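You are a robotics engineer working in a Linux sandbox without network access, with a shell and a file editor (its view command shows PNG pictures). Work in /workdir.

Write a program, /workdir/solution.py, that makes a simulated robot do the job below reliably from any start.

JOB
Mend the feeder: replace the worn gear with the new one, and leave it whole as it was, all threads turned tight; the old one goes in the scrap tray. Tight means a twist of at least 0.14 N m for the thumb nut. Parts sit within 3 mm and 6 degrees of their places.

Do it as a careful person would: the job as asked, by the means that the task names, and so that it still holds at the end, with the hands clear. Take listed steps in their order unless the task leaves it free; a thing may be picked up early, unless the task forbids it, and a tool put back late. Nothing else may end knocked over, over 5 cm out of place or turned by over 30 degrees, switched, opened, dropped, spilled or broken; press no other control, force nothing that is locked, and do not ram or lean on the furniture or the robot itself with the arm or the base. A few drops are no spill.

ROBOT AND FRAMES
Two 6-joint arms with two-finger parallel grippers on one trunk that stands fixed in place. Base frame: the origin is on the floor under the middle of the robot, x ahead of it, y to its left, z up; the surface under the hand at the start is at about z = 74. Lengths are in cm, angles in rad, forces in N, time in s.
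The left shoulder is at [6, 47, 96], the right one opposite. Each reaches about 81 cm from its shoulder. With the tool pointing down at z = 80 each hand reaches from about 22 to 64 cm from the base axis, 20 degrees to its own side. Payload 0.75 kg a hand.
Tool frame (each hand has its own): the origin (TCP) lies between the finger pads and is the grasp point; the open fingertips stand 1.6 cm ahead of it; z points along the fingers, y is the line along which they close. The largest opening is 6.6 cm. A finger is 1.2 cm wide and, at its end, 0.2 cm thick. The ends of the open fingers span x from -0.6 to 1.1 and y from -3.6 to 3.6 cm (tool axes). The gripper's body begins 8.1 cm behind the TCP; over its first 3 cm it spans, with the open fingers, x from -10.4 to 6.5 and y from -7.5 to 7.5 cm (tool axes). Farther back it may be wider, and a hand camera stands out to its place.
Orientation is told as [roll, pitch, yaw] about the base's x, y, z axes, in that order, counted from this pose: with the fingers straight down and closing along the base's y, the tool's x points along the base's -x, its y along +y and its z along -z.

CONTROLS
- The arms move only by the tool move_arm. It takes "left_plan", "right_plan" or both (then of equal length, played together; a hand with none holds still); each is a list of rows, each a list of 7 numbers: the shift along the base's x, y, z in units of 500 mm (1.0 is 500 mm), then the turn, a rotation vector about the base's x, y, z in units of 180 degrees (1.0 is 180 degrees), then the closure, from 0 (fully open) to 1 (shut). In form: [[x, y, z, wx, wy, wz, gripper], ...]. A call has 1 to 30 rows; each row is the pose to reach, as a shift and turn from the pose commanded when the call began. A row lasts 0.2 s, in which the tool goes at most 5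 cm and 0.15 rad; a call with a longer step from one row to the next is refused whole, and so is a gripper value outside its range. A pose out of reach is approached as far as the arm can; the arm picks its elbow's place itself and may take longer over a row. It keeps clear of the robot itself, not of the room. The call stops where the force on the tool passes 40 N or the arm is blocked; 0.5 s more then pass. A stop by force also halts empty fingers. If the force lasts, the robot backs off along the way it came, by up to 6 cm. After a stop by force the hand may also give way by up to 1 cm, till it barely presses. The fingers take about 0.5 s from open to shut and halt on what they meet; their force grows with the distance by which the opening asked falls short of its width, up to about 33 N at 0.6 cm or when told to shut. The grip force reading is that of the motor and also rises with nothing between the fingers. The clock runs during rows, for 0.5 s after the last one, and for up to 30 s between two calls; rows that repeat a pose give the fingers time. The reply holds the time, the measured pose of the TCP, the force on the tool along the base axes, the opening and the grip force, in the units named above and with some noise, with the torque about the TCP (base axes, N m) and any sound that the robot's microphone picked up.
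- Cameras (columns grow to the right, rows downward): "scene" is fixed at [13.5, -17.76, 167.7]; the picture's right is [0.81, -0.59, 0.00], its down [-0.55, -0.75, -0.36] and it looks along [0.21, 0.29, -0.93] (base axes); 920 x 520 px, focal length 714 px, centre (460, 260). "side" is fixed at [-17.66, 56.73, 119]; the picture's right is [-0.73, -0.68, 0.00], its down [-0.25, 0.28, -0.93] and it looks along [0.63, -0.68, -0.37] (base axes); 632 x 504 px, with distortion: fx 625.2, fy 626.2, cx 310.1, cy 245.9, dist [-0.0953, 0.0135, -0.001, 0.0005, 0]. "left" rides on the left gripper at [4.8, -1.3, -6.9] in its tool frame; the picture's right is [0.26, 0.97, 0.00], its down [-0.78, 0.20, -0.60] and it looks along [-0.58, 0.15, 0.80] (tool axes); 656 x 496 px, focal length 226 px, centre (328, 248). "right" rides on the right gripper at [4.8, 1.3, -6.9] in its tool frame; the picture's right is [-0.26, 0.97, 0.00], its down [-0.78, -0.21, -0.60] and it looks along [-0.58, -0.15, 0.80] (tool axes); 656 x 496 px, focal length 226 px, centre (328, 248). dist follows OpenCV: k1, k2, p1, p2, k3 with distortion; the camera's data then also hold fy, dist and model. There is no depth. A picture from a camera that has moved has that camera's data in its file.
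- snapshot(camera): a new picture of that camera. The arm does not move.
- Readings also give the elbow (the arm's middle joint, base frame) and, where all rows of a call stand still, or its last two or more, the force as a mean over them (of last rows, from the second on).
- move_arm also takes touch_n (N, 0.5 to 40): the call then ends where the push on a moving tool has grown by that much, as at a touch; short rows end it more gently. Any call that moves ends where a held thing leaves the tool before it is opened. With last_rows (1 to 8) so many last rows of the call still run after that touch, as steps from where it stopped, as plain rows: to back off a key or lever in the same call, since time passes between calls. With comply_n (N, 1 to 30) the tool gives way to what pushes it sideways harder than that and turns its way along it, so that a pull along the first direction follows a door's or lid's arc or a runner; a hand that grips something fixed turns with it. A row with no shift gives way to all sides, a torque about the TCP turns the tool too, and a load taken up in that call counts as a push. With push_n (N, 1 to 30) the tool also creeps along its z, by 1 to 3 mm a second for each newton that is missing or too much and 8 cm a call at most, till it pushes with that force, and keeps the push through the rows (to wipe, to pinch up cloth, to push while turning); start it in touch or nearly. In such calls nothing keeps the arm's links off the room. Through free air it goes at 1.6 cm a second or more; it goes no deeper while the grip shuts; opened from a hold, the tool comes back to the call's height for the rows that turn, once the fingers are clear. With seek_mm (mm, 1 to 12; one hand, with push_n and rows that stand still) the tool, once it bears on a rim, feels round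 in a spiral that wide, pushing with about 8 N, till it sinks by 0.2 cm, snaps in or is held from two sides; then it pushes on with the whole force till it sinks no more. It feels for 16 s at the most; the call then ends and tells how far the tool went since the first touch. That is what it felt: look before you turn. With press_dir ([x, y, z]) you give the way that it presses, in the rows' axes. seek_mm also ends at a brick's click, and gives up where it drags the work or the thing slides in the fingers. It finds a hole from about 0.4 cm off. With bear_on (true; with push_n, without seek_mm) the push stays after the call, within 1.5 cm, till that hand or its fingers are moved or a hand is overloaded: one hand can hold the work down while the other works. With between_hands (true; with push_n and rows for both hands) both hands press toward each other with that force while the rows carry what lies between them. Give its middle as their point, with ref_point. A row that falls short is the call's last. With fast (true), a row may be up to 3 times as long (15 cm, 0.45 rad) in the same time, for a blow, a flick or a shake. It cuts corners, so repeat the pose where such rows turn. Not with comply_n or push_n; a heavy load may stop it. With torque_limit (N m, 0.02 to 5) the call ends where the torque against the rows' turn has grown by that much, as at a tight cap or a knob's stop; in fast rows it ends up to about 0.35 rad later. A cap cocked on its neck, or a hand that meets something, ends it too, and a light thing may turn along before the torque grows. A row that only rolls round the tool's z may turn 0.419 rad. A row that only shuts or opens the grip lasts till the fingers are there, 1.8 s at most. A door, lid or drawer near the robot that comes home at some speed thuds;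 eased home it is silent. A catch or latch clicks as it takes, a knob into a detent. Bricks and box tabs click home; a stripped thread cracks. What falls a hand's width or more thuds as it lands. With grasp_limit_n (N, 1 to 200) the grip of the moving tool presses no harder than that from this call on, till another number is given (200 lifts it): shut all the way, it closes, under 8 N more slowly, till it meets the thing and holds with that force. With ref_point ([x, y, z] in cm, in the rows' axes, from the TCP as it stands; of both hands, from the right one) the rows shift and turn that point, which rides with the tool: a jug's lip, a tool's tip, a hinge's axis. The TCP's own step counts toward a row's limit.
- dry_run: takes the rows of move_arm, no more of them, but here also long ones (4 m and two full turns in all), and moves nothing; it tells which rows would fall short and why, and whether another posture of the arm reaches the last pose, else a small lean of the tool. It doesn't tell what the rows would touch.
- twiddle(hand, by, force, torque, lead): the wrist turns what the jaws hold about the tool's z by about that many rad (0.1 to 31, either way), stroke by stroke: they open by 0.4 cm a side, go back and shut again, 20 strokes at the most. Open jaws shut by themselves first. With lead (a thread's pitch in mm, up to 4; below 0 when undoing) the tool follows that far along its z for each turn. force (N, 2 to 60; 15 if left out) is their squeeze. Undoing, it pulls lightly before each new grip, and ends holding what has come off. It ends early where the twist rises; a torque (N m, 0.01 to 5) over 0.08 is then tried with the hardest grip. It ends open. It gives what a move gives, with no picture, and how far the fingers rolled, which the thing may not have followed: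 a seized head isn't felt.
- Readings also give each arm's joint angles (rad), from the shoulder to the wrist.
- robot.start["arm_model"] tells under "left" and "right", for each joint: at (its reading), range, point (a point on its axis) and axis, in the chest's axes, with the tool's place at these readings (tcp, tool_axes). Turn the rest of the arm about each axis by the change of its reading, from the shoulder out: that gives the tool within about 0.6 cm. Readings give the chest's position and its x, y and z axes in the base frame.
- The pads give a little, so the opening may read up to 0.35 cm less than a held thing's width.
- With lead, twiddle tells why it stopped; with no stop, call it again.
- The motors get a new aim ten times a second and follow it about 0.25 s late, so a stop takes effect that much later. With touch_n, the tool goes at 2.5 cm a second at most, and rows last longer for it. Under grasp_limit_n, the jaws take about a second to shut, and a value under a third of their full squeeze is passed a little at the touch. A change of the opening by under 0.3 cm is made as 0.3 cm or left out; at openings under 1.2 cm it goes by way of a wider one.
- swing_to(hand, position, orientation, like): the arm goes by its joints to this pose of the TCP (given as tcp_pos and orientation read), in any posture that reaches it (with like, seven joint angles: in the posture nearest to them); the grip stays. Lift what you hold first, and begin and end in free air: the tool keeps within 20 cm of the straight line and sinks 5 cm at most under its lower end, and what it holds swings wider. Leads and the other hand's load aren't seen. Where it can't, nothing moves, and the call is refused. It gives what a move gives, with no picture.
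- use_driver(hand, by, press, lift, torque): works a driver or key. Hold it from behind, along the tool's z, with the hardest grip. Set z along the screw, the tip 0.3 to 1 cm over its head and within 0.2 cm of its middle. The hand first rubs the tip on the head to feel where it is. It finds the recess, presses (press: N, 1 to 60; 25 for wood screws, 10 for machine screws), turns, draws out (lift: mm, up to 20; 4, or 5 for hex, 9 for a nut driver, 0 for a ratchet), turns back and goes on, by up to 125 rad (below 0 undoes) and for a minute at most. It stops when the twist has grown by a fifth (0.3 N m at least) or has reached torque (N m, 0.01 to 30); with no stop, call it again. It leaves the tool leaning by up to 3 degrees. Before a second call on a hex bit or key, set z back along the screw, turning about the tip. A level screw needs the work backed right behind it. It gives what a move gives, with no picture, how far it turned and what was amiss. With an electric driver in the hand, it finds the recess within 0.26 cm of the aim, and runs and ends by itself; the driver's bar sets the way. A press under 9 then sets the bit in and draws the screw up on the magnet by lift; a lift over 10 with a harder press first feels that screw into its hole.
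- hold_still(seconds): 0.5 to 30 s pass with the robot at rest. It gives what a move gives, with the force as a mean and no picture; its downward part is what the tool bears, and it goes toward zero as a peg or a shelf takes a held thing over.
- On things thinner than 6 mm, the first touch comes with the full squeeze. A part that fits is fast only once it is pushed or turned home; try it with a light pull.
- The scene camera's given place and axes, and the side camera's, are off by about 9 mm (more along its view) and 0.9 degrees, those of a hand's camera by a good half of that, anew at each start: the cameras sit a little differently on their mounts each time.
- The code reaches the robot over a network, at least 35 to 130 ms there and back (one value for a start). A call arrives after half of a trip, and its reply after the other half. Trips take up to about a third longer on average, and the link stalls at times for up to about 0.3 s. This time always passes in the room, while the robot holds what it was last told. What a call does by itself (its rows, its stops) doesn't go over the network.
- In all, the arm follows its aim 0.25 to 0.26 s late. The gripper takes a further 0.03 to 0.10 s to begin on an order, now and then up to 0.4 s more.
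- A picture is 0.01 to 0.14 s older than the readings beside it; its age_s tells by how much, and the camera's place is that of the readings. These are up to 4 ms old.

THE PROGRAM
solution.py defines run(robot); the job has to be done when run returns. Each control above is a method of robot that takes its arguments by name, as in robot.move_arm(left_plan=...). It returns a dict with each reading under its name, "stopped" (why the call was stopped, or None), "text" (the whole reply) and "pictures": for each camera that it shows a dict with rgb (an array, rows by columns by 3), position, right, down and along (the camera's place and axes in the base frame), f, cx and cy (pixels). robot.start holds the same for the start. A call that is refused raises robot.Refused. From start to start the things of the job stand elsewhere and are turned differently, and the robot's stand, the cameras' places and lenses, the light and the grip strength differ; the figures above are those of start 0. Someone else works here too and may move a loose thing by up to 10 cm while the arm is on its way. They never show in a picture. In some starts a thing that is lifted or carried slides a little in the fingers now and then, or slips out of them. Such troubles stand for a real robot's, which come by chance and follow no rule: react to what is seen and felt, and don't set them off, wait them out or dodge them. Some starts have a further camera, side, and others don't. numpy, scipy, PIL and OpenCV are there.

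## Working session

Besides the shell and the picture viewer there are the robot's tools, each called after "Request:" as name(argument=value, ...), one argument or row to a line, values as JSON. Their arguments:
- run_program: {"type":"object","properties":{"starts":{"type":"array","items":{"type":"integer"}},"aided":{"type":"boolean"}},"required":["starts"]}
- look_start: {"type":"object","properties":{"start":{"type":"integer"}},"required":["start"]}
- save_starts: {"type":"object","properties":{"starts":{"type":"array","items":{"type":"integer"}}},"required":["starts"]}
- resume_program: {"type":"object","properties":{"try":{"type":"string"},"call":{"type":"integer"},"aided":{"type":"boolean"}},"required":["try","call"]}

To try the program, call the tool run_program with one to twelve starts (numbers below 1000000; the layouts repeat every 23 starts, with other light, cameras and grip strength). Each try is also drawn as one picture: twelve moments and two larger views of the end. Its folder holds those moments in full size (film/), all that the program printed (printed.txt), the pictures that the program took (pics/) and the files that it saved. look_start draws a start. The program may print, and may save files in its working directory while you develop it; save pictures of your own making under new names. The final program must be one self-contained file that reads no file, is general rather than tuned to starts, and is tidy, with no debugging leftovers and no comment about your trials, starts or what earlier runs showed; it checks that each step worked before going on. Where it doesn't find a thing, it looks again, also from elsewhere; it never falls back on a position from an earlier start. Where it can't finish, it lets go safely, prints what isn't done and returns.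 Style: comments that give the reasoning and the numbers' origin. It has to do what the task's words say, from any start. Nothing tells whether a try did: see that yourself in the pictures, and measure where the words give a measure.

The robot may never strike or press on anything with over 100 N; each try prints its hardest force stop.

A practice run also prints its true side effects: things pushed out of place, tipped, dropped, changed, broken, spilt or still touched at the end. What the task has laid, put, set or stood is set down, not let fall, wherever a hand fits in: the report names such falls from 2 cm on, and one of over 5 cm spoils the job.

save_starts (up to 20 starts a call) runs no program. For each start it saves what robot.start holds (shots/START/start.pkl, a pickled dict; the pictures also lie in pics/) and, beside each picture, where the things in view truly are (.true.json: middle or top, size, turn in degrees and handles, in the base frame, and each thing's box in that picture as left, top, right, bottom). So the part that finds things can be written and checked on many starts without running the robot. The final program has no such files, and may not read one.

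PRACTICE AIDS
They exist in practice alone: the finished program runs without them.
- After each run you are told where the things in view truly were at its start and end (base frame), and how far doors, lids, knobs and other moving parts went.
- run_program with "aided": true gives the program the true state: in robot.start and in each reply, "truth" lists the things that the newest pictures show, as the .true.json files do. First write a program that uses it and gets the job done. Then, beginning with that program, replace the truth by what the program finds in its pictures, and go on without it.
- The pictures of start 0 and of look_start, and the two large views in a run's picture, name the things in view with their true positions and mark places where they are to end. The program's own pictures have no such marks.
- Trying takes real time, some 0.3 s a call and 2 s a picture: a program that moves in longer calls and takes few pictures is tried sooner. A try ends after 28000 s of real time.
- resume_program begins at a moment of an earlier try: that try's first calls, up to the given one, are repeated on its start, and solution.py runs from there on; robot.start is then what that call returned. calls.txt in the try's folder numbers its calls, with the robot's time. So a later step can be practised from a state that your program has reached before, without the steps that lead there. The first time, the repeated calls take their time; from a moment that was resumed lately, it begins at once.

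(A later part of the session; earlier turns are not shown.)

```bash
cd /workdir; cat src/30_vision.py; cat dev/x_dish.py; cat src/00_dbg.py
```

```text
# ---------------------------------------------------------------- pictures

def ramp(value, zero, one):
    return np.clip((value - zero) / (one - zero), 0, 1)


def tint(rgb):
    """Blueness, greenness and log brightness: shade changes only the last."""
    r, g, b = np.moveaxis(rgb, -1, 0)
    total = r + g + b + 1
    return np.stack([(b - r) / total, (2 * g - r - b) / total, np.log(total)], -1)


class View:
    """A picture, and where its camera is believed to be (axes: right, down, along).

    `slopes` are its colour gradients; `colours` tell from 0 to 1 how much a pixel looks like each
    stuff that has a colour of its own. Each ramp spans the gap between that stuff's colour ratios and
    those of the bench and the other stuffs. Grey and white things are known by their edges alone.
    """

    def __init__(self, picture):
        self.rgb = np.asarray(picture['rgb'], np.float32)
        self.f, self.centre = picture['f'], np.array([picture['cx'], picture['cy']]) - 0.5
        axes = np.array([picture['right'], picture['down'], picture['along']], float).T
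        self.pose = Pose(picture['position'], Rotation.from_matrix(axes).as_matrix())
        self.size = np.array(self.rgb.shape[1::-1])
        self.smooth = cv2.GaussianBlur(self.rgb, (0, 0), 1.0)
        self.slopes = [cv2.Sobel(self.smooth, -1, *way, ksize=1, scale=0.5) for way in ((1, 0), (0, 1))]
        r, g, b = np.moveaxis(self.smooth, -1, 0)
        total = r + g + b + 20
        self.colours = dict(
            yellow=ramp((g - b) / total, 0.03, 0.10) * ramp(g / (r + 1), 0.55, 0.68),
            red=ramp((r - g) / total, 0.08, 0.20) * ramp(g / (r + 1), 0.66, 0.52),
            blue=ramp((b - r) / total, 0.17, 0.28),
            brass=ramp((r - b) / total, 0.05, 0.14) * ramp(g / (r + 1), 0.45, 0.58),
            finger=ramp(self.smooth.max(-1), 85, 50))

    def project(self, points):
        q = self.pose.inv() @ points
        return self.centre + self.f * q[..., :2] / np.maximum(q[..., 2:], 0.5)

    def rays(self, pixels):
        xy = (np.asarray(pixels) - self.centre) / self.f
        return np.concatenate([xy, np.ones_like(xy[..., :1])], -1) @ self.pose.R.T

    def onto_level(self, point, z):
        """Where the line of sight through a point has this height."""
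        ray = point - self.pose.p
        return self.pose.p + ray * (z - self.pose.p[2]) / min(ray[2], -1e-3)

    def inside(self, pixels, margin=5):
        return ((pixels > margin) & (pixels < self.size - 1 - margin)).all(-1)

    def covered(self, bodies):
        """The pixels that these bodies take up, and two more all round."""
        mask = np.zeros(self.rgb.shape[:2], np.uint8)
        for model, pose in bodies:
            for piece in solids(model):
                if piece.points[:, 2].max() > FLOOR or piece.stuff == 'finger':
                    corners = self.project(pose @ piece.points).round().astype(np.int32)
                    cv2.fillConvexPoly(mask, cv2.convexHull(corners), 1)
        return cv2.dilate(mask, np.ones((5, 5))) > 0

    def without(self, bodies):
        """The same view, with the edges and colours of these bodies wiped out."""
        return self.only(~self.covered(bodies))

    def changed_since(self, earlier):
        """The same view with only what has changed. Grain makes up to 7 levels, the arms' shadows some more."""
        gain = np.median(self.smooth / (earlier.smooth + 1), axis=(0, 1))
        changed = np.linalg.norm(self.smooth - gain * earlier.smooth, axis=2) > 25
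        patches = cv2.erode(changed.astype(np.uint8), np.ones((3, 3)))      # thinner ones are edges that have crept
        return self.only(cv2.dilate(patches, np.ones((7, 7))) > 0)

    def only(self, keep):
        view = copy.copy(self)
        view.slopes = [slope * keep[..., None] for slope in self.slopes]
        view.colours = {stuff: colour * keep for stuff, colour in self.colours.items()}
        return view


class Outline:
    """The points of a body's outline that a view shows, with their normals in the picture.

    The outline of a convex piece is the hull of its projected corners. A point counts where
    the piece is the nearest thing just inside the line and other stuff lies just outside it.
    `others` are (model, pose) of whatever may hide the body or stand behind it. A `fine` outline
    has its points 3 px apart, not 5; from close by it shows the nut's lobes, and leaves out its
    flank, which is a mirror.
    """

    def __init__(self, view, model, pose, others=(), fine=True):
        own = solids(model)
        scene = [(piece, pose) for piece in own] + [(piece, at) for other, at in others for piece in solids(other)]
        stuffs = np.array([piece.stuff for piece, _ in scene] + ['air'])
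        scale = view.f / length(pose.p - view.pose.p)
        facing = unit(pose.inv() @ view.pose.p)[2]
        step, close = 3.0 if fine else 5.0, fine and scale > 13 and abs(facing) > 0.5
        found = [self.of_solid(view, piece, pose, step, k) for k, piece in enumerate(own)
                 if piece.sharp and not (close and piece.stuff == 'metal')]
        found += [self.of_ring(view, piece, pose, max(10, int(2 * np.pi * piece.radius * scale / step)), close)
                  for piece in model
                  if isinstance(piece, Ring) and piece.radius * scale > 3 and piece.looks * facing > 0.2]
        owner, points, normals = (np.concatenate(column) for column in zip(*found))
        pixels = view.project(pose @ points)
        rays = view.rays(np.concatenate([pixels + s * normals for s in (-1.6, -0.3, 0.3, 1.6)]))
        depth = np.array([piece.entry(at.inv() @ view.pose.p, rays @ at.R) for piece, at in scene])
        nearest = depth.min(0).reshape(4, -1)
        first = np.where(np.isfinite(nearest), depth.argmin(0).reshape(4, -1), -1)
        edge = ((stuffs[first[0]] == stuffs[owner]) & (first[1] == owner) & (stuffs[first[2]] == stuffs[first[3]])
                & (stuffs[first[2]] != stuffs[owner]) & (stuffs[first[2]] != 'finger'))
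        own_depth = (view.pose.inv() @ (pose @ points))[:, 2]
        ring = (owner < 0) & (first[1] < len(own)) & (nearest.min(0) > own_depth - 0.25)
        keep = np.where(owner < 0, ring, edge) & view.inside(pixels)
        self.points, self.pixels, self.normals = points[keep], pixels[keep], normals[keep]
        self.stuff = np.where(owner < 0, 'ring', stuffs[owner])[keep]

    @staticmethod
    def of_solid(view, solid, pose, step, index):
        corners = view.project(pose @ solid.points)
        a = cv2.convexHull(corners.astype(np.float32), returnPoints=False)[:, 0]
        b = np.roll(a, -1)
        sides = corners[b] - corners[a]
        lengths = np.linalg.norm(sides, axis=1) + 1e-9
        ends = np.r_[0, np.cumsum(lengths)]
        along = np.arange(step / 2, ends[-1], np.clip(step, ends[-1] / 400, ends[-1] / 16))
        k = np.searchsorted(ends, along, side='right') - 1
        share = ((along - ends[k]) / lengths[k])[:, None]
        normals = sides[k][:, ::-1] * [1, -1] / lengths[k, None]
        normals *= np.sign(((corners[a[k]] - corners.mean(0)) * normals).sum(1))[:, None]
        points = solid.points[a[k]] * (1 - share) + solid.points[b[k]] * share
        return np.full(len(k), index), points, normals

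    @staticmethod
    def of_ring(view, ring, pose, count, lobed):
        points = ring.points(4 * count, lobed)
        pixels = view.project(pose @ points)
        tangents = np.roll(pixels, -1, 0) - np.roll(pixels, 1, 0)
        normals = tangents[:, ::-1] * [1, -1] / (np.linalg.norm(tangents, axis=1, keepdims=True) + 1e-9)
        normals *= np.sign(((pixels - pixels.mean(0)) * normals).sum(1))[:, None]
        return np.full(count, -1), points[::4], normals[::4]

    def edges(self, view, reach):
        """The colour step nearest to each point along its normal: offset (px), and whether there is one."""
        s = np.arange(-reach - 1.5, reach + 1.51, 0.5)
        profile = 0
        for aside in (-1, 0, 1):
            at = self.pixels + aside * self.normals[:, ::-1] * [1, -1]
            at = (at[:, None] + s[:, None] * self.normals[:, None]).astype(np.float32)
            profile = profile + cv2.remap(view.rgb, at[..., 0], at[..., 1], cv2.INTER_CUBIC,
                                          borderMode=cv2.BORDER_REPLICATE) / 3
        step, s = np.linalg.norm(profile[:, 3:] - profile[:, :-3], axis=2), s[:-3] + 0.75
        peak = (step[:, 1:-1] >= step[:, :-2]) & (step[:, 1:-1] > step[:, 2:]) & (step[:, 1:-1] > 12)
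        merit = peak * np.minimum(step[:, 1:-1], 60) * np.exp(-0.5 * (s[1:-1] / reach) ** 2)
        i, j = np.arange(len(step)), merit.argmax(1) + 1
        before, here, after = step[i, j - 1], step[i, j], step[i, j + 1]
        return s[j] + 0.25 * (before - after) / np.minimum(before - 2 * here + after, -1e-3), peak.any(1)

    def match(self, view, reach, outward=0.0, strict=0.0):
        """How well the outline fits at each shift of up to `reach` px: colour steps across it, and the stuff's
        own colour inside but not outside. Edges of 14 levels a pixel count in full; if `strict`, those that
        cross the outline count against it, so that a busy surface scores no more than a plain one."""
        def around(image, pixel):
            return cv2.getRectSubPix(image, (2 * reach + 1,) * 2, tuple(pixel))

        def strength(slopes, way):
            slope = cv2.addWeighted(slopes[0], way[0], slopes[1], way[1], 0)
            return np.sqrt(np.einsum('ijk,ijk->ij', slope, slope)) / 14

        score = np.zeros((2 * reach + 1,) * 2)
        for pixel, normal, stuff in zip(self.pixels + outward * self.normals, self.normals, self.stuff):
            slopes = [around(slope, pixel) for slope in view.slopes]
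            step = strength(slopes, normal)
            if strict:
                along = strength(slopes, normal[::-1] * [1, -1])
                step = (step - strict * along) / np.maximum(np.hypot(step, along), 1)
            step = np.minimum(step, 1)
            if stuff in view.colours:
                colour = view.colours[stuff]
                step = 0.4 * step + 0.6 * (around(colour, pixel - 2.2 * normal) - around(colour, pixel + 2.2 * normal))
            score += step
        return score / max(len(self.pixels), 8)


def search(view, model, poses, others, reach, strict=0.0):
    """The best of these poses when each may slide across the view by `reach` px, and its score."""
    best = (-1.0, poses[0])
    for pose in poses:
        score = Outline(view, model, pose, others, fine=False).match(view, reach, strict=strict)
        v, u = np.unravel_index(score.argmax(), score.shape)
        if score[v, u] > best[0]:
            middle = pose @ middle_of(model)
            ray = view.rays(view.project(middle) + [u - reach, v - reach])
            swing = Pose(R=turn_onto(middle - view.pose.p, ray))
            best = (score[v, u], Pose(view.pose.p) @ swing @ Pose(-view.pose.p) @ pose)
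    return best[1], best[0]


class Fit:
    """A body's pose, drawn onto the edges in a view by robust least squares.

    `expected` and `spread` (a twist's standard deviations, or their covariance) hold what the
    picture leaves open. `share` is the part of the outline that found an edge within a pixel,
    `weight` what the picture tells about the twist (an inverse covariance).
    """

    def __init__(self, view, model, start, expected, spread, others=(), reaches=(4, 3, 2, 1.5)):
        spread = np.asarray(spread, float)
        prior = np.linalg.inv(spread if spread.ndim == 2 else np.diag(spread ** 2))
        self.pose, self.share, self.count, self.weight = start, 0.0, 0, np.zeros((6, 6))
        for reach in reaches:
            outline = Outline(view, model, self.pose, others)
            if len(outline.points) < 8:
                self.share = 0.0
                return
            offsets, there = outline.edges(view, reach)
            edges = outline.pixels + offsets[:, None] * outline.normals

            def misses(pose):
                return ((view.project(pose @ outline.points) - edges) * outline.normals).sum(1)

            for _ in range(4):
                miss = misses(self.pose)
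                slope = np.array([misses(self.pose.plus(e)) - miss for e in 1e-4 * np.eye(6)]).T / 1e-4
                # Neighbouring points err alike, so each counts as good to one pixel only.
                weights = there / (1 + (miss / (0.4 * reach)) ** 2)
                self.weight = slope.T @ (weights[:, None] * slope)
                pull = slope.T @ (weights * miss) + prior @ self.pose.minus(expected)
                self.pose = self.pose.plus(-np.linalg.solve(self.weight + prior, pull))
            good = there & (np.abs(misses(self.pose)) < 1.0)
            self.share, self.count = good.mean(), int(good.sum())


THERE = 1.0     # the merit of a part that is there is 1.1 or more; bare bench, dish or feeder give up to 0.95


def fit_part(view, name, starts, expected, spread, others):
    """The best fit of a part from these starts. Lobes are tried at three turns within their pitch.

    Its `merit`, 2 at best, adds to the share how clearly the edges run along the outline.
    """
    lobed = name == 'nut' or name == 'wheel' and expected.tilt > 1
    spins = [upright([0, 0, 0], angle * DEG) for angle in ((0, -10, 10) if lobed else (0,))]
    fit = max((Fit(view, MODEL[name], start @ spin, expected @ spin, spread, others)
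               for start in starts for spin in spins), key=attrgetter('share'))
    outline = Outline(view, MODEL[name], fit.pose, others)
    fit.merit, fit.size = fit.share + outline.match(view, 0, strict=1).max(), len(outline.points)
    return fit


def make_out(view, name, expected, others, reach):
    """How a loose thing lies, near its expected place: its pose, and the merit of that.

    Of the ways in which it can lie, the one wins that is farthest beyond chance, which a short
    outline is less easily. In a near tie it is taken to lie as expected. A leaning nut must win
    clearly: an upright one's face looks like that of one that leans as far to the view's other side.
    """
    model, middle, tries = MODEL[name], middle_of(MODEL[name]), []
    ground = Pose([*(expected @ middle)[:2], lowest(name, expected)])
    for tilt in (0, *FALLEN.get(name, ())):
        lying = 0 < tilt < 180
        spins = range(0, 360, 20) if lying else (0,) if name in FALLEN else range(-12, 13, 6)
        rests = [ground @ resting(name, tilt * DEG, expected.yaw + spin * DEG) for spin in spins]
        found = [(*search(view, model, [rest], others, reach, strict=1), rest) for rest in rests]
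        for start, _, rest in sorted(found, key=itemgetter(1))[-4:]:
            rest = rest.shifted((start @ middle - rest @ middle) * [1, 1, 0])
            fit = fit_part(view, name, [start], rest, [2, 2, 0.1] + [0.1 if lying else 0.01] * 2 + [0.2], others)
            heading = np.arctan2(*fit.pose.R[1::-1, 2]) if lying else expected.yaw if name in FALLEN else fit.pose.yaw
            rest = resting(name, tilt * DEG, heading)
            bias = 0.5 if abs(tilt * DEG - expected.tilt) < 0.3 else -1.5 if 0 < tilt < 90 else 0
            evidence = np.sqrt(fit.size) * (fit.merit - 0.9) + bias
            tries.append((evidence, rest.shifted(fit.pose @ middle - rest @ middle), fit.merit))
            LOG('   way', name, tilt, heading / DEG, 0, fit.share, fit.size, fit.merit - fit.share, 0, 0, fit.pose @ middle, fit.pose.tilt / DEG)  #dbg
    return max(tries, key=itemgetter(0))[1:]


def scan(view, bench, model, rests, others):
    """Every place on the bench where a body may be lying in one of these poses, as (merit, pose).

    The bench is gone over in tiles small enough for the outline to stay alike. The merit is the
    outline's match, less half the match 5 px farther out, which is high only amid clutter.
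    """
    wiped, middle, found = view.without(others), middle_of(model), []
    step = max(int((view.pose.p[2] - BENCH) / 8 / Bench.CELL), 1)
    for tile in Bench.GRID[::step, ::step][bench.outside[::step, ::step] < 0.7 * step * Bench.CELL]:
        if not view.inside(view.project(tile)):
            continue
        reach = int(0.6 * step * Bench.CELL * view.f / length(tile - view.pose.p)) + 2
        pose, score = search(wiped, model, [Pose(tile) @ rest for rest in rests], (), reach)
        rest = min(rests, key=lambda rest: length(pose.minus(rest)[3:]))
        pose = rest.shifted(view.onto_level(pose @ middle, BENCH + (rest @ middle)[2]) - rest @ middle)
        if score > 0.4 and bench.top[bench.cell(pose.p)]:
            pose = Fit(view, model, pose, pose, [1, 1, 0.02, 0.005, 0.005, 0.2], others).pose
            outline = Outline(view, model, pose, others)
            merit = outline.match(wiped, 1).max() - 0.5 * max(outline.match(wiped, 0, outward=5).max(), 0)
            found.append((merit, pose))
    return found


# dev: drop a part into the dish again and again
_left, _rng = [], []
def _to_do(self):
    if not _rng:
        _rng.append(np.random.default_rng(int(abs(self.robot.start['left_tcp_pos'][0] * 1e3 + self.robot.start['right_tcp_pos'][1] * 1e5))))
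        _left.extend(_PLAN)
        _J['dish'] = self.loose['dish']
    held = {hand.held: hand for hand in self.hands if hand.held}
    steps = [('get clear of', self.upset, self.recover)] if self.upset else []
    steps += [('lay down', name, partial(self.lay_aside, hand, [hand])) for name, hand in held.items()]
    steps += [('find', name, partial(self.seek, name)) for name in ('tray', 'cover', 'wheel', 'new', 'worn', 'nut')
              if name not in [*self.mounted, *self.loose, *held]]
    if _left:
        steps.append((f'put on {len(_left)}', _left[0][0], partial(self.move, _left[0][0], 'feeder')))
    return steps
def _put_on(self, hand):
    rng, name = _rng[0], hand.held
    if _left.pop(0)[1] == 'lay':
        return self.lay_aside(hand, [hand])
    dish = self.loose.get('dish', _J['dish'])
    r = 3.85 - radius_of(MODEL[name]) - 0.35
    for _ in range(200):
        at = upright([0, 0, 0], rng.integers(4) * np.pi / 2) @ [r, r if rng.random() < 0.6 else rng.uniform(-r, r), 0]
        spot = dish @ at + UP * (1.3 + rng.uniform(0.4, 2.0))
        pitch = rng.choice([0, 30, 45]) * DEG
        tool = pointing_down(spot, rng.uniform(-np.pi, np.pi)) @ Pose(R=turn([0, pitch * rng.choice([-1, 1]), 0])) @ Pose(-(hand.grip @ middle_of(MODEL[name])))
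        if hand.reaches(tool) and self.clearance(tool, PARTS[name].opening) > 0.5:
            break
    self.approach(hand, tool, 1.0)
    hand.settle(tool)
    hand.held = None
    hand.set_opening(PARTS[name].opening)
    LOG('DROP', name, at, pitch / DEG)
    raise Mishap(f'the {title(name)} was dropped')
Job.to_do, Job.put_on = _to_do, _put_on
import pickle as _pk, numpy as _np
_np.set_printoptions(precision=2, suppress=True, linewidth=200)
_LOGF = open('log.txt', 'w') if __name__ != '__main__' and not globals().get('OFFLINE') else None
def LOG(*a):
    s = ' '.join(f'{x:.2f}' if isinstance(x, (float, _np.floating)) else str(x) for x in a)
    if _LOGF: _LOGF.write(s + '\n'); _LOGF.flush()
    else: print(s)
_N = [0]; _J = {}
NAMES = dict(wheel='feed wheel', nut='thumb nut', cover='feeder cover', worn='worn gear', new='new gear', tray='scrap tray', dish='spares dish')
def TRUE(rep, name):
    for t in rep.get('truth', []):
        if t['name'] == name and 'centre' in t: return t
def KEEP(tag, view, hand=None, **kw):
    _N[0] += 1; job = _J['job']
    d = dict(jpg=cv2.imencode('.png', view.rgb.astype('u1'))[1], f=view.f, centre=view.centre, cam=(view.pose.p, view.pose.R), truth=_J.get('truth'))
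    if getattr(job, 'feeder', None) is not None:
        d.update(F=(job.feeder.p, job.feeder.R), on=list(job.mounted), loose={k: (v.p, v.R) for k, v in job.loose.items()})
    if hand is not None:
        d.update(side=hand.side, tool=(hand.pose.p, hand.pose.R), width=hand.width, held=hand.held, q=hand.q, error=hand.error,
                 grip=None if hand.grip is None else (hand.grip.p, hand.grip.R))
    for k, v in kw.items(): d[k] = (v.p, v.R) if hasattr(v, 'R') else v
    _pk.dump(d, open(f'k{_N[0]:03d}_{tag}.pkl', 'wb'))
    LOG(f'PIC k{_N[0]:03d}_{tag}')
def TRUTH(name, pose):
    t = TRUE(dict(truth=_J.get('truth') or []), NAMES[name]); job = _J['job']
    if t and 'centre' in t and 'F0' in _J:
        h = dict(wheel=.8, nut=.69, cover=.4, worn=.99, new=.99, tray=1.1, dish=.6)[name]
        c = _np.array(t['centre']) - _J['F0']
        LOG('      TRUE', name, c - [0, 0, h], 'est-true', pose @ [0, 0, h] - job.feeder.p - c, 'yaw', t['yaw'], 'tilt', t['tilt'], 'est tilt', pose.tilt / DEG)
class SPY:
    def __init__(self, robot):
        self.robot, self.start, self.Refused, self.n = robot, robot.start, robot.Refused, 0
        t = TRUE(robot.start, 'feed wheel')
        if t: _J['F0'] = _np.array([round(t['centre'][0]), round(t['centre'][1]), 74.0])
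    def __getattr__(self, name):
        def call(**kw):
            r = getattr(self.robot, name)(**kw); self.n += 1; _J['n'] = self.n
            if name == 'snapshot': _J['truth'] = r.get('truth')
            return r
        return call
def NOTE(hand, reply):
    x = [l for l in reply['text'].split('\n') if l.strip() and not l.startswith(('left', 'right', 'chest', 'time', 'stops so far'))]
    if x or reply['stopped']: LOG('NOTE', _J.get('n'), hand.side, reply['stopped'], x)
def STATE(hand, tag, goal=None):
    P = hand.pose @ hand.grip if hand.held else hand.pose @ Pose([0, 0, TIP], TOOL_DOWN)
    LOG(tag, f"#{_J.get('n')}", 'p', P.p - _J['job'].feeder.p, 'off', '' if goal is None else (P.p - goal @ hand.point)[:2], 'lean', (P.R[:2, 2] / DEG).round(1), f'B {hand.bearing:.1f}', 'F', hand.force[:2].round().astype(int),
        'tw', hand.twist, 'w', hand.width, 'q2', hand.q[2], 'lead', ((hand.command - hand.q) * 1000).round().astype(int))
def FAULT(name):
    return _J.get('fault', {}).get(name, _np.zeros(3))
def CALLER(hand):
    import sys
    f = sys._getframe(2)
    return f"{f.f_locals.get('name') or hand.held or ''}_{f.f_code.co_name}"
```

```bash
cd /workdir; cat src/20_models.py src/35_bench.py; sed -n 1,40p src/10_geometry.py
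```

```text
# ---------------------------------------------------------------- the things
# Sizes are in cm, measured in close pictures. Each body has its origin in the middle of its foot.
# The feeder's origin is on its shaft; the stud for the nut is on its -y side.

BENCH = 74.0
FLOOR = 0.4     # of the tray and of the dish, over the bench
RIM = 1.2       # of the dish
POST = 3.3      # from the shaft to the two posts that bear the cover
TIP = 1.6       # the fingertips stand this far ahead of the TCP


def open_box(stuff, half, height):
    """Four walls. The floor is left thin, lest it hide a part that is at first sought on the bench's level."""
    walls = [box((half - 0.4, half), half, (0, height)) @ turn(UP * k * np.pi / 2) for k in range(4)]
    return [Solid(stuff, points) for points in (box(half, half, (0, 0.02)), *walls)]


FRAME = [Solid('blue', box(3.2, 3.2, (0, 2.1), 0.27)),
         Solid('blue', box(1.17, 5.41, (0, 0.41))),
         Solid('motor', box(2.0, 2.0, (2.1, 4.4), 0.2), sharp=False),
         Solid('red', box(2.285, 4.185, (4.4, 4.99), 0.125)),
         Solid('red', lathe([(0.56, 5), (0.56, 7.19)], y=POST, sides=16)),
         Solid('red', lathe([(0.56, 5), (0.56, 7.19)], y=-POST, sides=16)),
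         Solid('lever', box((-4.49, 1.5), (2.06, 2.64), (5.15, 5.5))),
         Solid('idler', lathe([(0.65, 5.2), (0.65, 6.3)], y=1.9, sides=12), sharp=False),
         Solid('tube', box((1.2, 3.6), (0.7, 1.5), (5.0, 5.9)), sharp=False),
         Solid('steel', lathe([(0.25, 5.0), (0.25, 9.15), (0.1, 9.45)], sides=12), sharp=False),
         Solid('steel', lathe([(0.24, 7.2), (0.24, 8.77), (0.1, 8.97)], y=-POST, sides=12), sharp=False),
         Solid('steel', lathe([(0.24, 7.2), (0.24, 7.7), (0.1, 7.9)], y=POST, sides=12), sharp=False)]

MODEL = dict(
    wheel=[Solid('white', lathe([(1.55, 0), (1.55, 0.9)])),
           Solid('white', lathe([(1.46, 0.9), (1.46, 1.42), (1.28, 1.6)])), Ring(1.46, 1.42),
           Ring(1.53, 0, lobes=0.07, looks=-1)] + 3 * [Ring(0.29, 0, looks=-1)],    # the bore tells most
    nut=[Solid('metal', lathe([(0.65, 0), (0.65, 0.42)])),
         Solid('metal', lathe([(1.06, 0.42), (1.06, 1.4)])), Ring(0.345, 1.4), Ring(1.015, 1.4, lobes=0.05),
         Ring(0.345, 0, looks=-1), Ring(0.63, 0, looks=-1), Ring(1.015, 0.42, lobes=0.05, looks=-1)],
    cover=[Solid('yellow', box(1.7, 4.2, (0, 0.8)))] + [Ring(0.295, 0.8, y) for y in (-POST, 0, POST)],
    worn=[Solid('iron', lathe([(1.015, 0), (1.015, 0.88)])), Solid('iron', lathe([(0.795, 0.88), (0.795, 1.98)]))],
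    new=[Solid('brass', lathe([(1.0, 0.05), (1.0, 0.88)])),
         Solid('brass', lathe([(0.795, 0.88), (0.795, 1.95), (0.765, 2.0)])), Ring(0.344, 2.0), Ring(0.765, 2.0),
         Ring(0.344, 0, looks=-1)],
    tray=open_box('red', 5.0, 2.2),
    dish=open_box('grey', 4.25, RIM))
INSIDE = dict(tray=4.6, dish=3.85)      # from their middles to their walls

# seat: where the part's foot belongs on the feeder. entry: the tip of the pin that it goes on.
# rests: the height at which it lies when merely put on. tips: the fingertips' height over its foot.
# width: what the fingers read on it. opening: room for them round it, short of the feeder's pieces.
Part = namedtuple('Part', 'title seat entry rests tips width opening')
PARTS = dict(wheel=Part('feed wheel', (0, 0, 8.4), 9.45, 8.5, 0.3, 3.07, 4.4),
             nut=Part('thumb nut', (0, -POST, 8.0), 8.97, 8.5, 0.5, 2.05, 3.2),
             cover=Part('cover', (0, 0, 7.2), 9.45, 7.2, 0.15, 3.32, 4.8),
             worn=Part('worn gear', (0, 0, 5.0), 9.45, 5.0, 1.3, 1.48, 2.6),
             new=Part('new gear', (0, 0, 5.0), 9.45, 5.0, 1.3, 1.48, 2.8))


def solids(model):
    return [piece for piece in model if isinstance(piece, Solid)]


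def middle_of(model):
    return np.mean([piece.points.mean(0) for piece in solids(model)], axis=0)


def radius_of(model):
    return np.linalg.norm(model[0].points[:, :2], axis=1).max()


# The tilts, in degrees, at which a fallen part can rest. A gear lies on its teeth or sinks 13 degrees onto its hub;
# the nut can also lean on the rims of its boss and its knob.
FALLEN = dict(wheel=(90, 180), nut=(46, 90, 180), worn=(96, 180), new=(96, 180))


# Log brightness of the round parts against the bench's, in scene pictures, with 0.15 or so to spare.
SHADES = dict(wheel=(0.05, np.inf), nut=(-0.7, np.inf), worn=(-np.inf, -0.35), new=(-0.9, np.inf))


def lowest(name, pose):
    return min((pose @ piece.points)[:, 2].min() for piece in solids(MODEL[name]))


def highest(name, pose):
    return max((pose @ piece.points)[:, 2].max() for piece in solids(MODEL[name]))


def gap_between(points, bodies):
    """How far points keep from these bodies; floors and feet don't count."""
    return min((piece.gap(pose.inv() @ points) for model, pose in bodies
                for piece in solids(model) if piece.points[:, 2].max() > FLOOR), default=np.inf)


def grounded(name, R):
    """A part in this attitude that touches the ground, with its middle over the origin."""
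    return Pose(-R @ middle_of(MODEL[name]) * [1, 1, 0] - UP * lowest(name, Pose(R=R)), R)


def resting(name, tilt, heading):
    return grounded(name, turn(UP * heading) @ turn([0, tilt, 0]))


def fingers(opening):
    """Both fingers in the tool frame: the wedge at each tip, and the bulge behind it."""
    h, pieces = opening / 2, []
    for side in (1, -1):
        tip = [(x, h + y, TIP) for x in (-0.164, 0.825) for y in (0.002, 0.169)]
        back = [(-1.068, h + 0.245, -1), (1.52, h + 0.169, -1), (1.349, h + 1.303, -1), (-1.068, h + 1.303, -1)]
        rest = back + [(x, h + y, -5) for x in (-2.5, 2.4) for y in (0.3, 3.6)] + [(1.8, h + 3.0, -2.6)]
        pieces += [Solid('finger', np.array(tip + back) * [1, side, 1]),
                   Solid('finger', np.array(rest) * [1, side, 1], sharp=False)]
    return pieces


def gripper_points(opening):
    """Points on what may strike things: the gripper body's face, the camera, the fingertips' way and their backs."""
    points = [(x, y, -8.1) for x in np.linspace(-10.4, 6.5, 12) for y in np.linspace(-7.5, 7.5, 11)]
    points += [(x, y, -5.4) for x in (3, 5, 7) for y in np.linspace(-3.3, 3.3, 5)]
    points += [(x, y, TIP) for x in (-0.2, 0.3, 0.8) for y in np.linspace(-opening / 2, opening / 2, 11)]
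    for back in np.linspace(0, 7, 11):
        y = opening / 2 + np.interp(back, [0, 2.6, 4.2, 6.6], [0.17, 1.3, 3.0, 3.6])
        points += [(0.3 + x * (0.5 + 0.3 * back), side * y, TIP - back) for x in (-1, 0, 1) for side in (-1, 1)]
    return np.array(points)


class Bench:
    """The bench top as one view shows it, laid out in square cells.

    `bare` is where the bench's own colour shows. `top` also takes in whatever is narrower than
    16 cm, so the things of the job lie within it, and the leaflet with its drawings does not.
    """

    CELL = 0.25
    GRID = np.stack(np.meshgrid(np.arange(10, 80, CELL), np.arange(-50, 50, CELL), [BENCH], indexing='ij'), -1)[:, :, 0]

    def __init__(self, view):
        pixels = view.project(self.GRID).astype(np.float32)
        flat = cv2.remap(view.smooth, pixels[..., 0], pixels[..., 1], cv2.INTER_LINEAR)
        # The hands' common working area is mostly bare. The bench's tint varies by 0.015 across it,
        # and is 0.04 or more from that of grey and white things.
        working = (np.abs(self.GRID[..., :2] - [40, 5]) < [10, 20]).all(-1) & view.inside(pixels)
        self.colour = np.median(tint(flat[working]), axis=0)
        bare = (np.abs(tint(flat) - self.colour) < [0.03, 0.025, 0.45]).all(-1).astype(np.uint8)
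        pieces = cv2.connectedComponents(cv2.morphologyEx(bare, cv2.MORPH_OPEN, self.disc(1)))[1]
        self.bare = pieces == np.bincount(pieces[working])[1:].argmax() + 1
        rim = len(self.disc(16))
        top = cv2.morphologyEx(np.pad(self.bare, rim).astype(np.uint8), cv2.MORPH_CLOSE, self.disc(16))
        self.top = top[rim:-rim, rim:-rim] > 0
        self.room, self.inland, self.outside = (distance_transform_edt(np.pad(mask, 1))[1:-1, 1:-1] * self.CELL
                                                for mask in (self.bare, self.top, ~self.top))

    def disc(self, diameter):
        return cv2.getStructuringElement(cv2.MORPH_ELLIPSE, (int(diameter / self.CELL) | 1,) * 2)

    def cell(self, points):
        index = np.round((np.asarray(points)[..., :2] - self.GRID[0, 0, :2]) / self.CELL).astype(int)
        return tuple(np.clip(index, 0, np.array(self.top.shape) - 1).T)

    def gap(self, points):
        """How far points keep from what borders the top. That is taken to rise at 50 degrees, as the leaflet does."""
        out = self.outside[self.cell(points)] - self.inland[self.cell(points)]
        return ((points[:, 2] - BENCH) * np.cos(50 * DEG) - out * np.sin(50 * DEG)).min()
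"""Mend the feeder: exchange its worn gear for the new one, and put the worn one in the scrap tray.

The feed wheel (a push fit), the thumb nut and the cover come off in that order and are laid on
the bench. The worn gear goes in the tray, the new one on the shaft, and the rest back on in reverse.

Things are found by fitting the outlines of simple solids to pictures: the scene camera's for the
layout, a hand's for each grasp and each pin. The arms' readings are some millimetres and degrees
off, so each hand also learns its errors from the feeder and from its own fingers in these pictures.

`Job.to_do` derives the next step from what is known to be where. Each step checks its own result;
after a mishap the part is sought afresh, and the work goes on from whatever state is found.
Lengths are in cm, angles in rad, forces in N.
"""
import copy
import re
from collections import Counter, namedtuple
from contextlib import suppress
from functools import partial
from itertools import product
from operator import attrgetter, itemgetter

import cv2
import numpy as np
from scipy.ndimage import distance_transform_edt
from scipy.optimize import lsq_linear
from scipy.spatial import ConvexHull
from scipy.spatial.transform import Rotation

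DEG = np.pi / 180
UP = np.array([0.0, 0.0, 1.0])


# ---------------------------------------------------------------- geometry

def turn(vector):
    return Rotation.from_rotvec(np.array(vector, float)).as_matrix()


def length(vector):
    return float(np.linalg.norm(vector))
```

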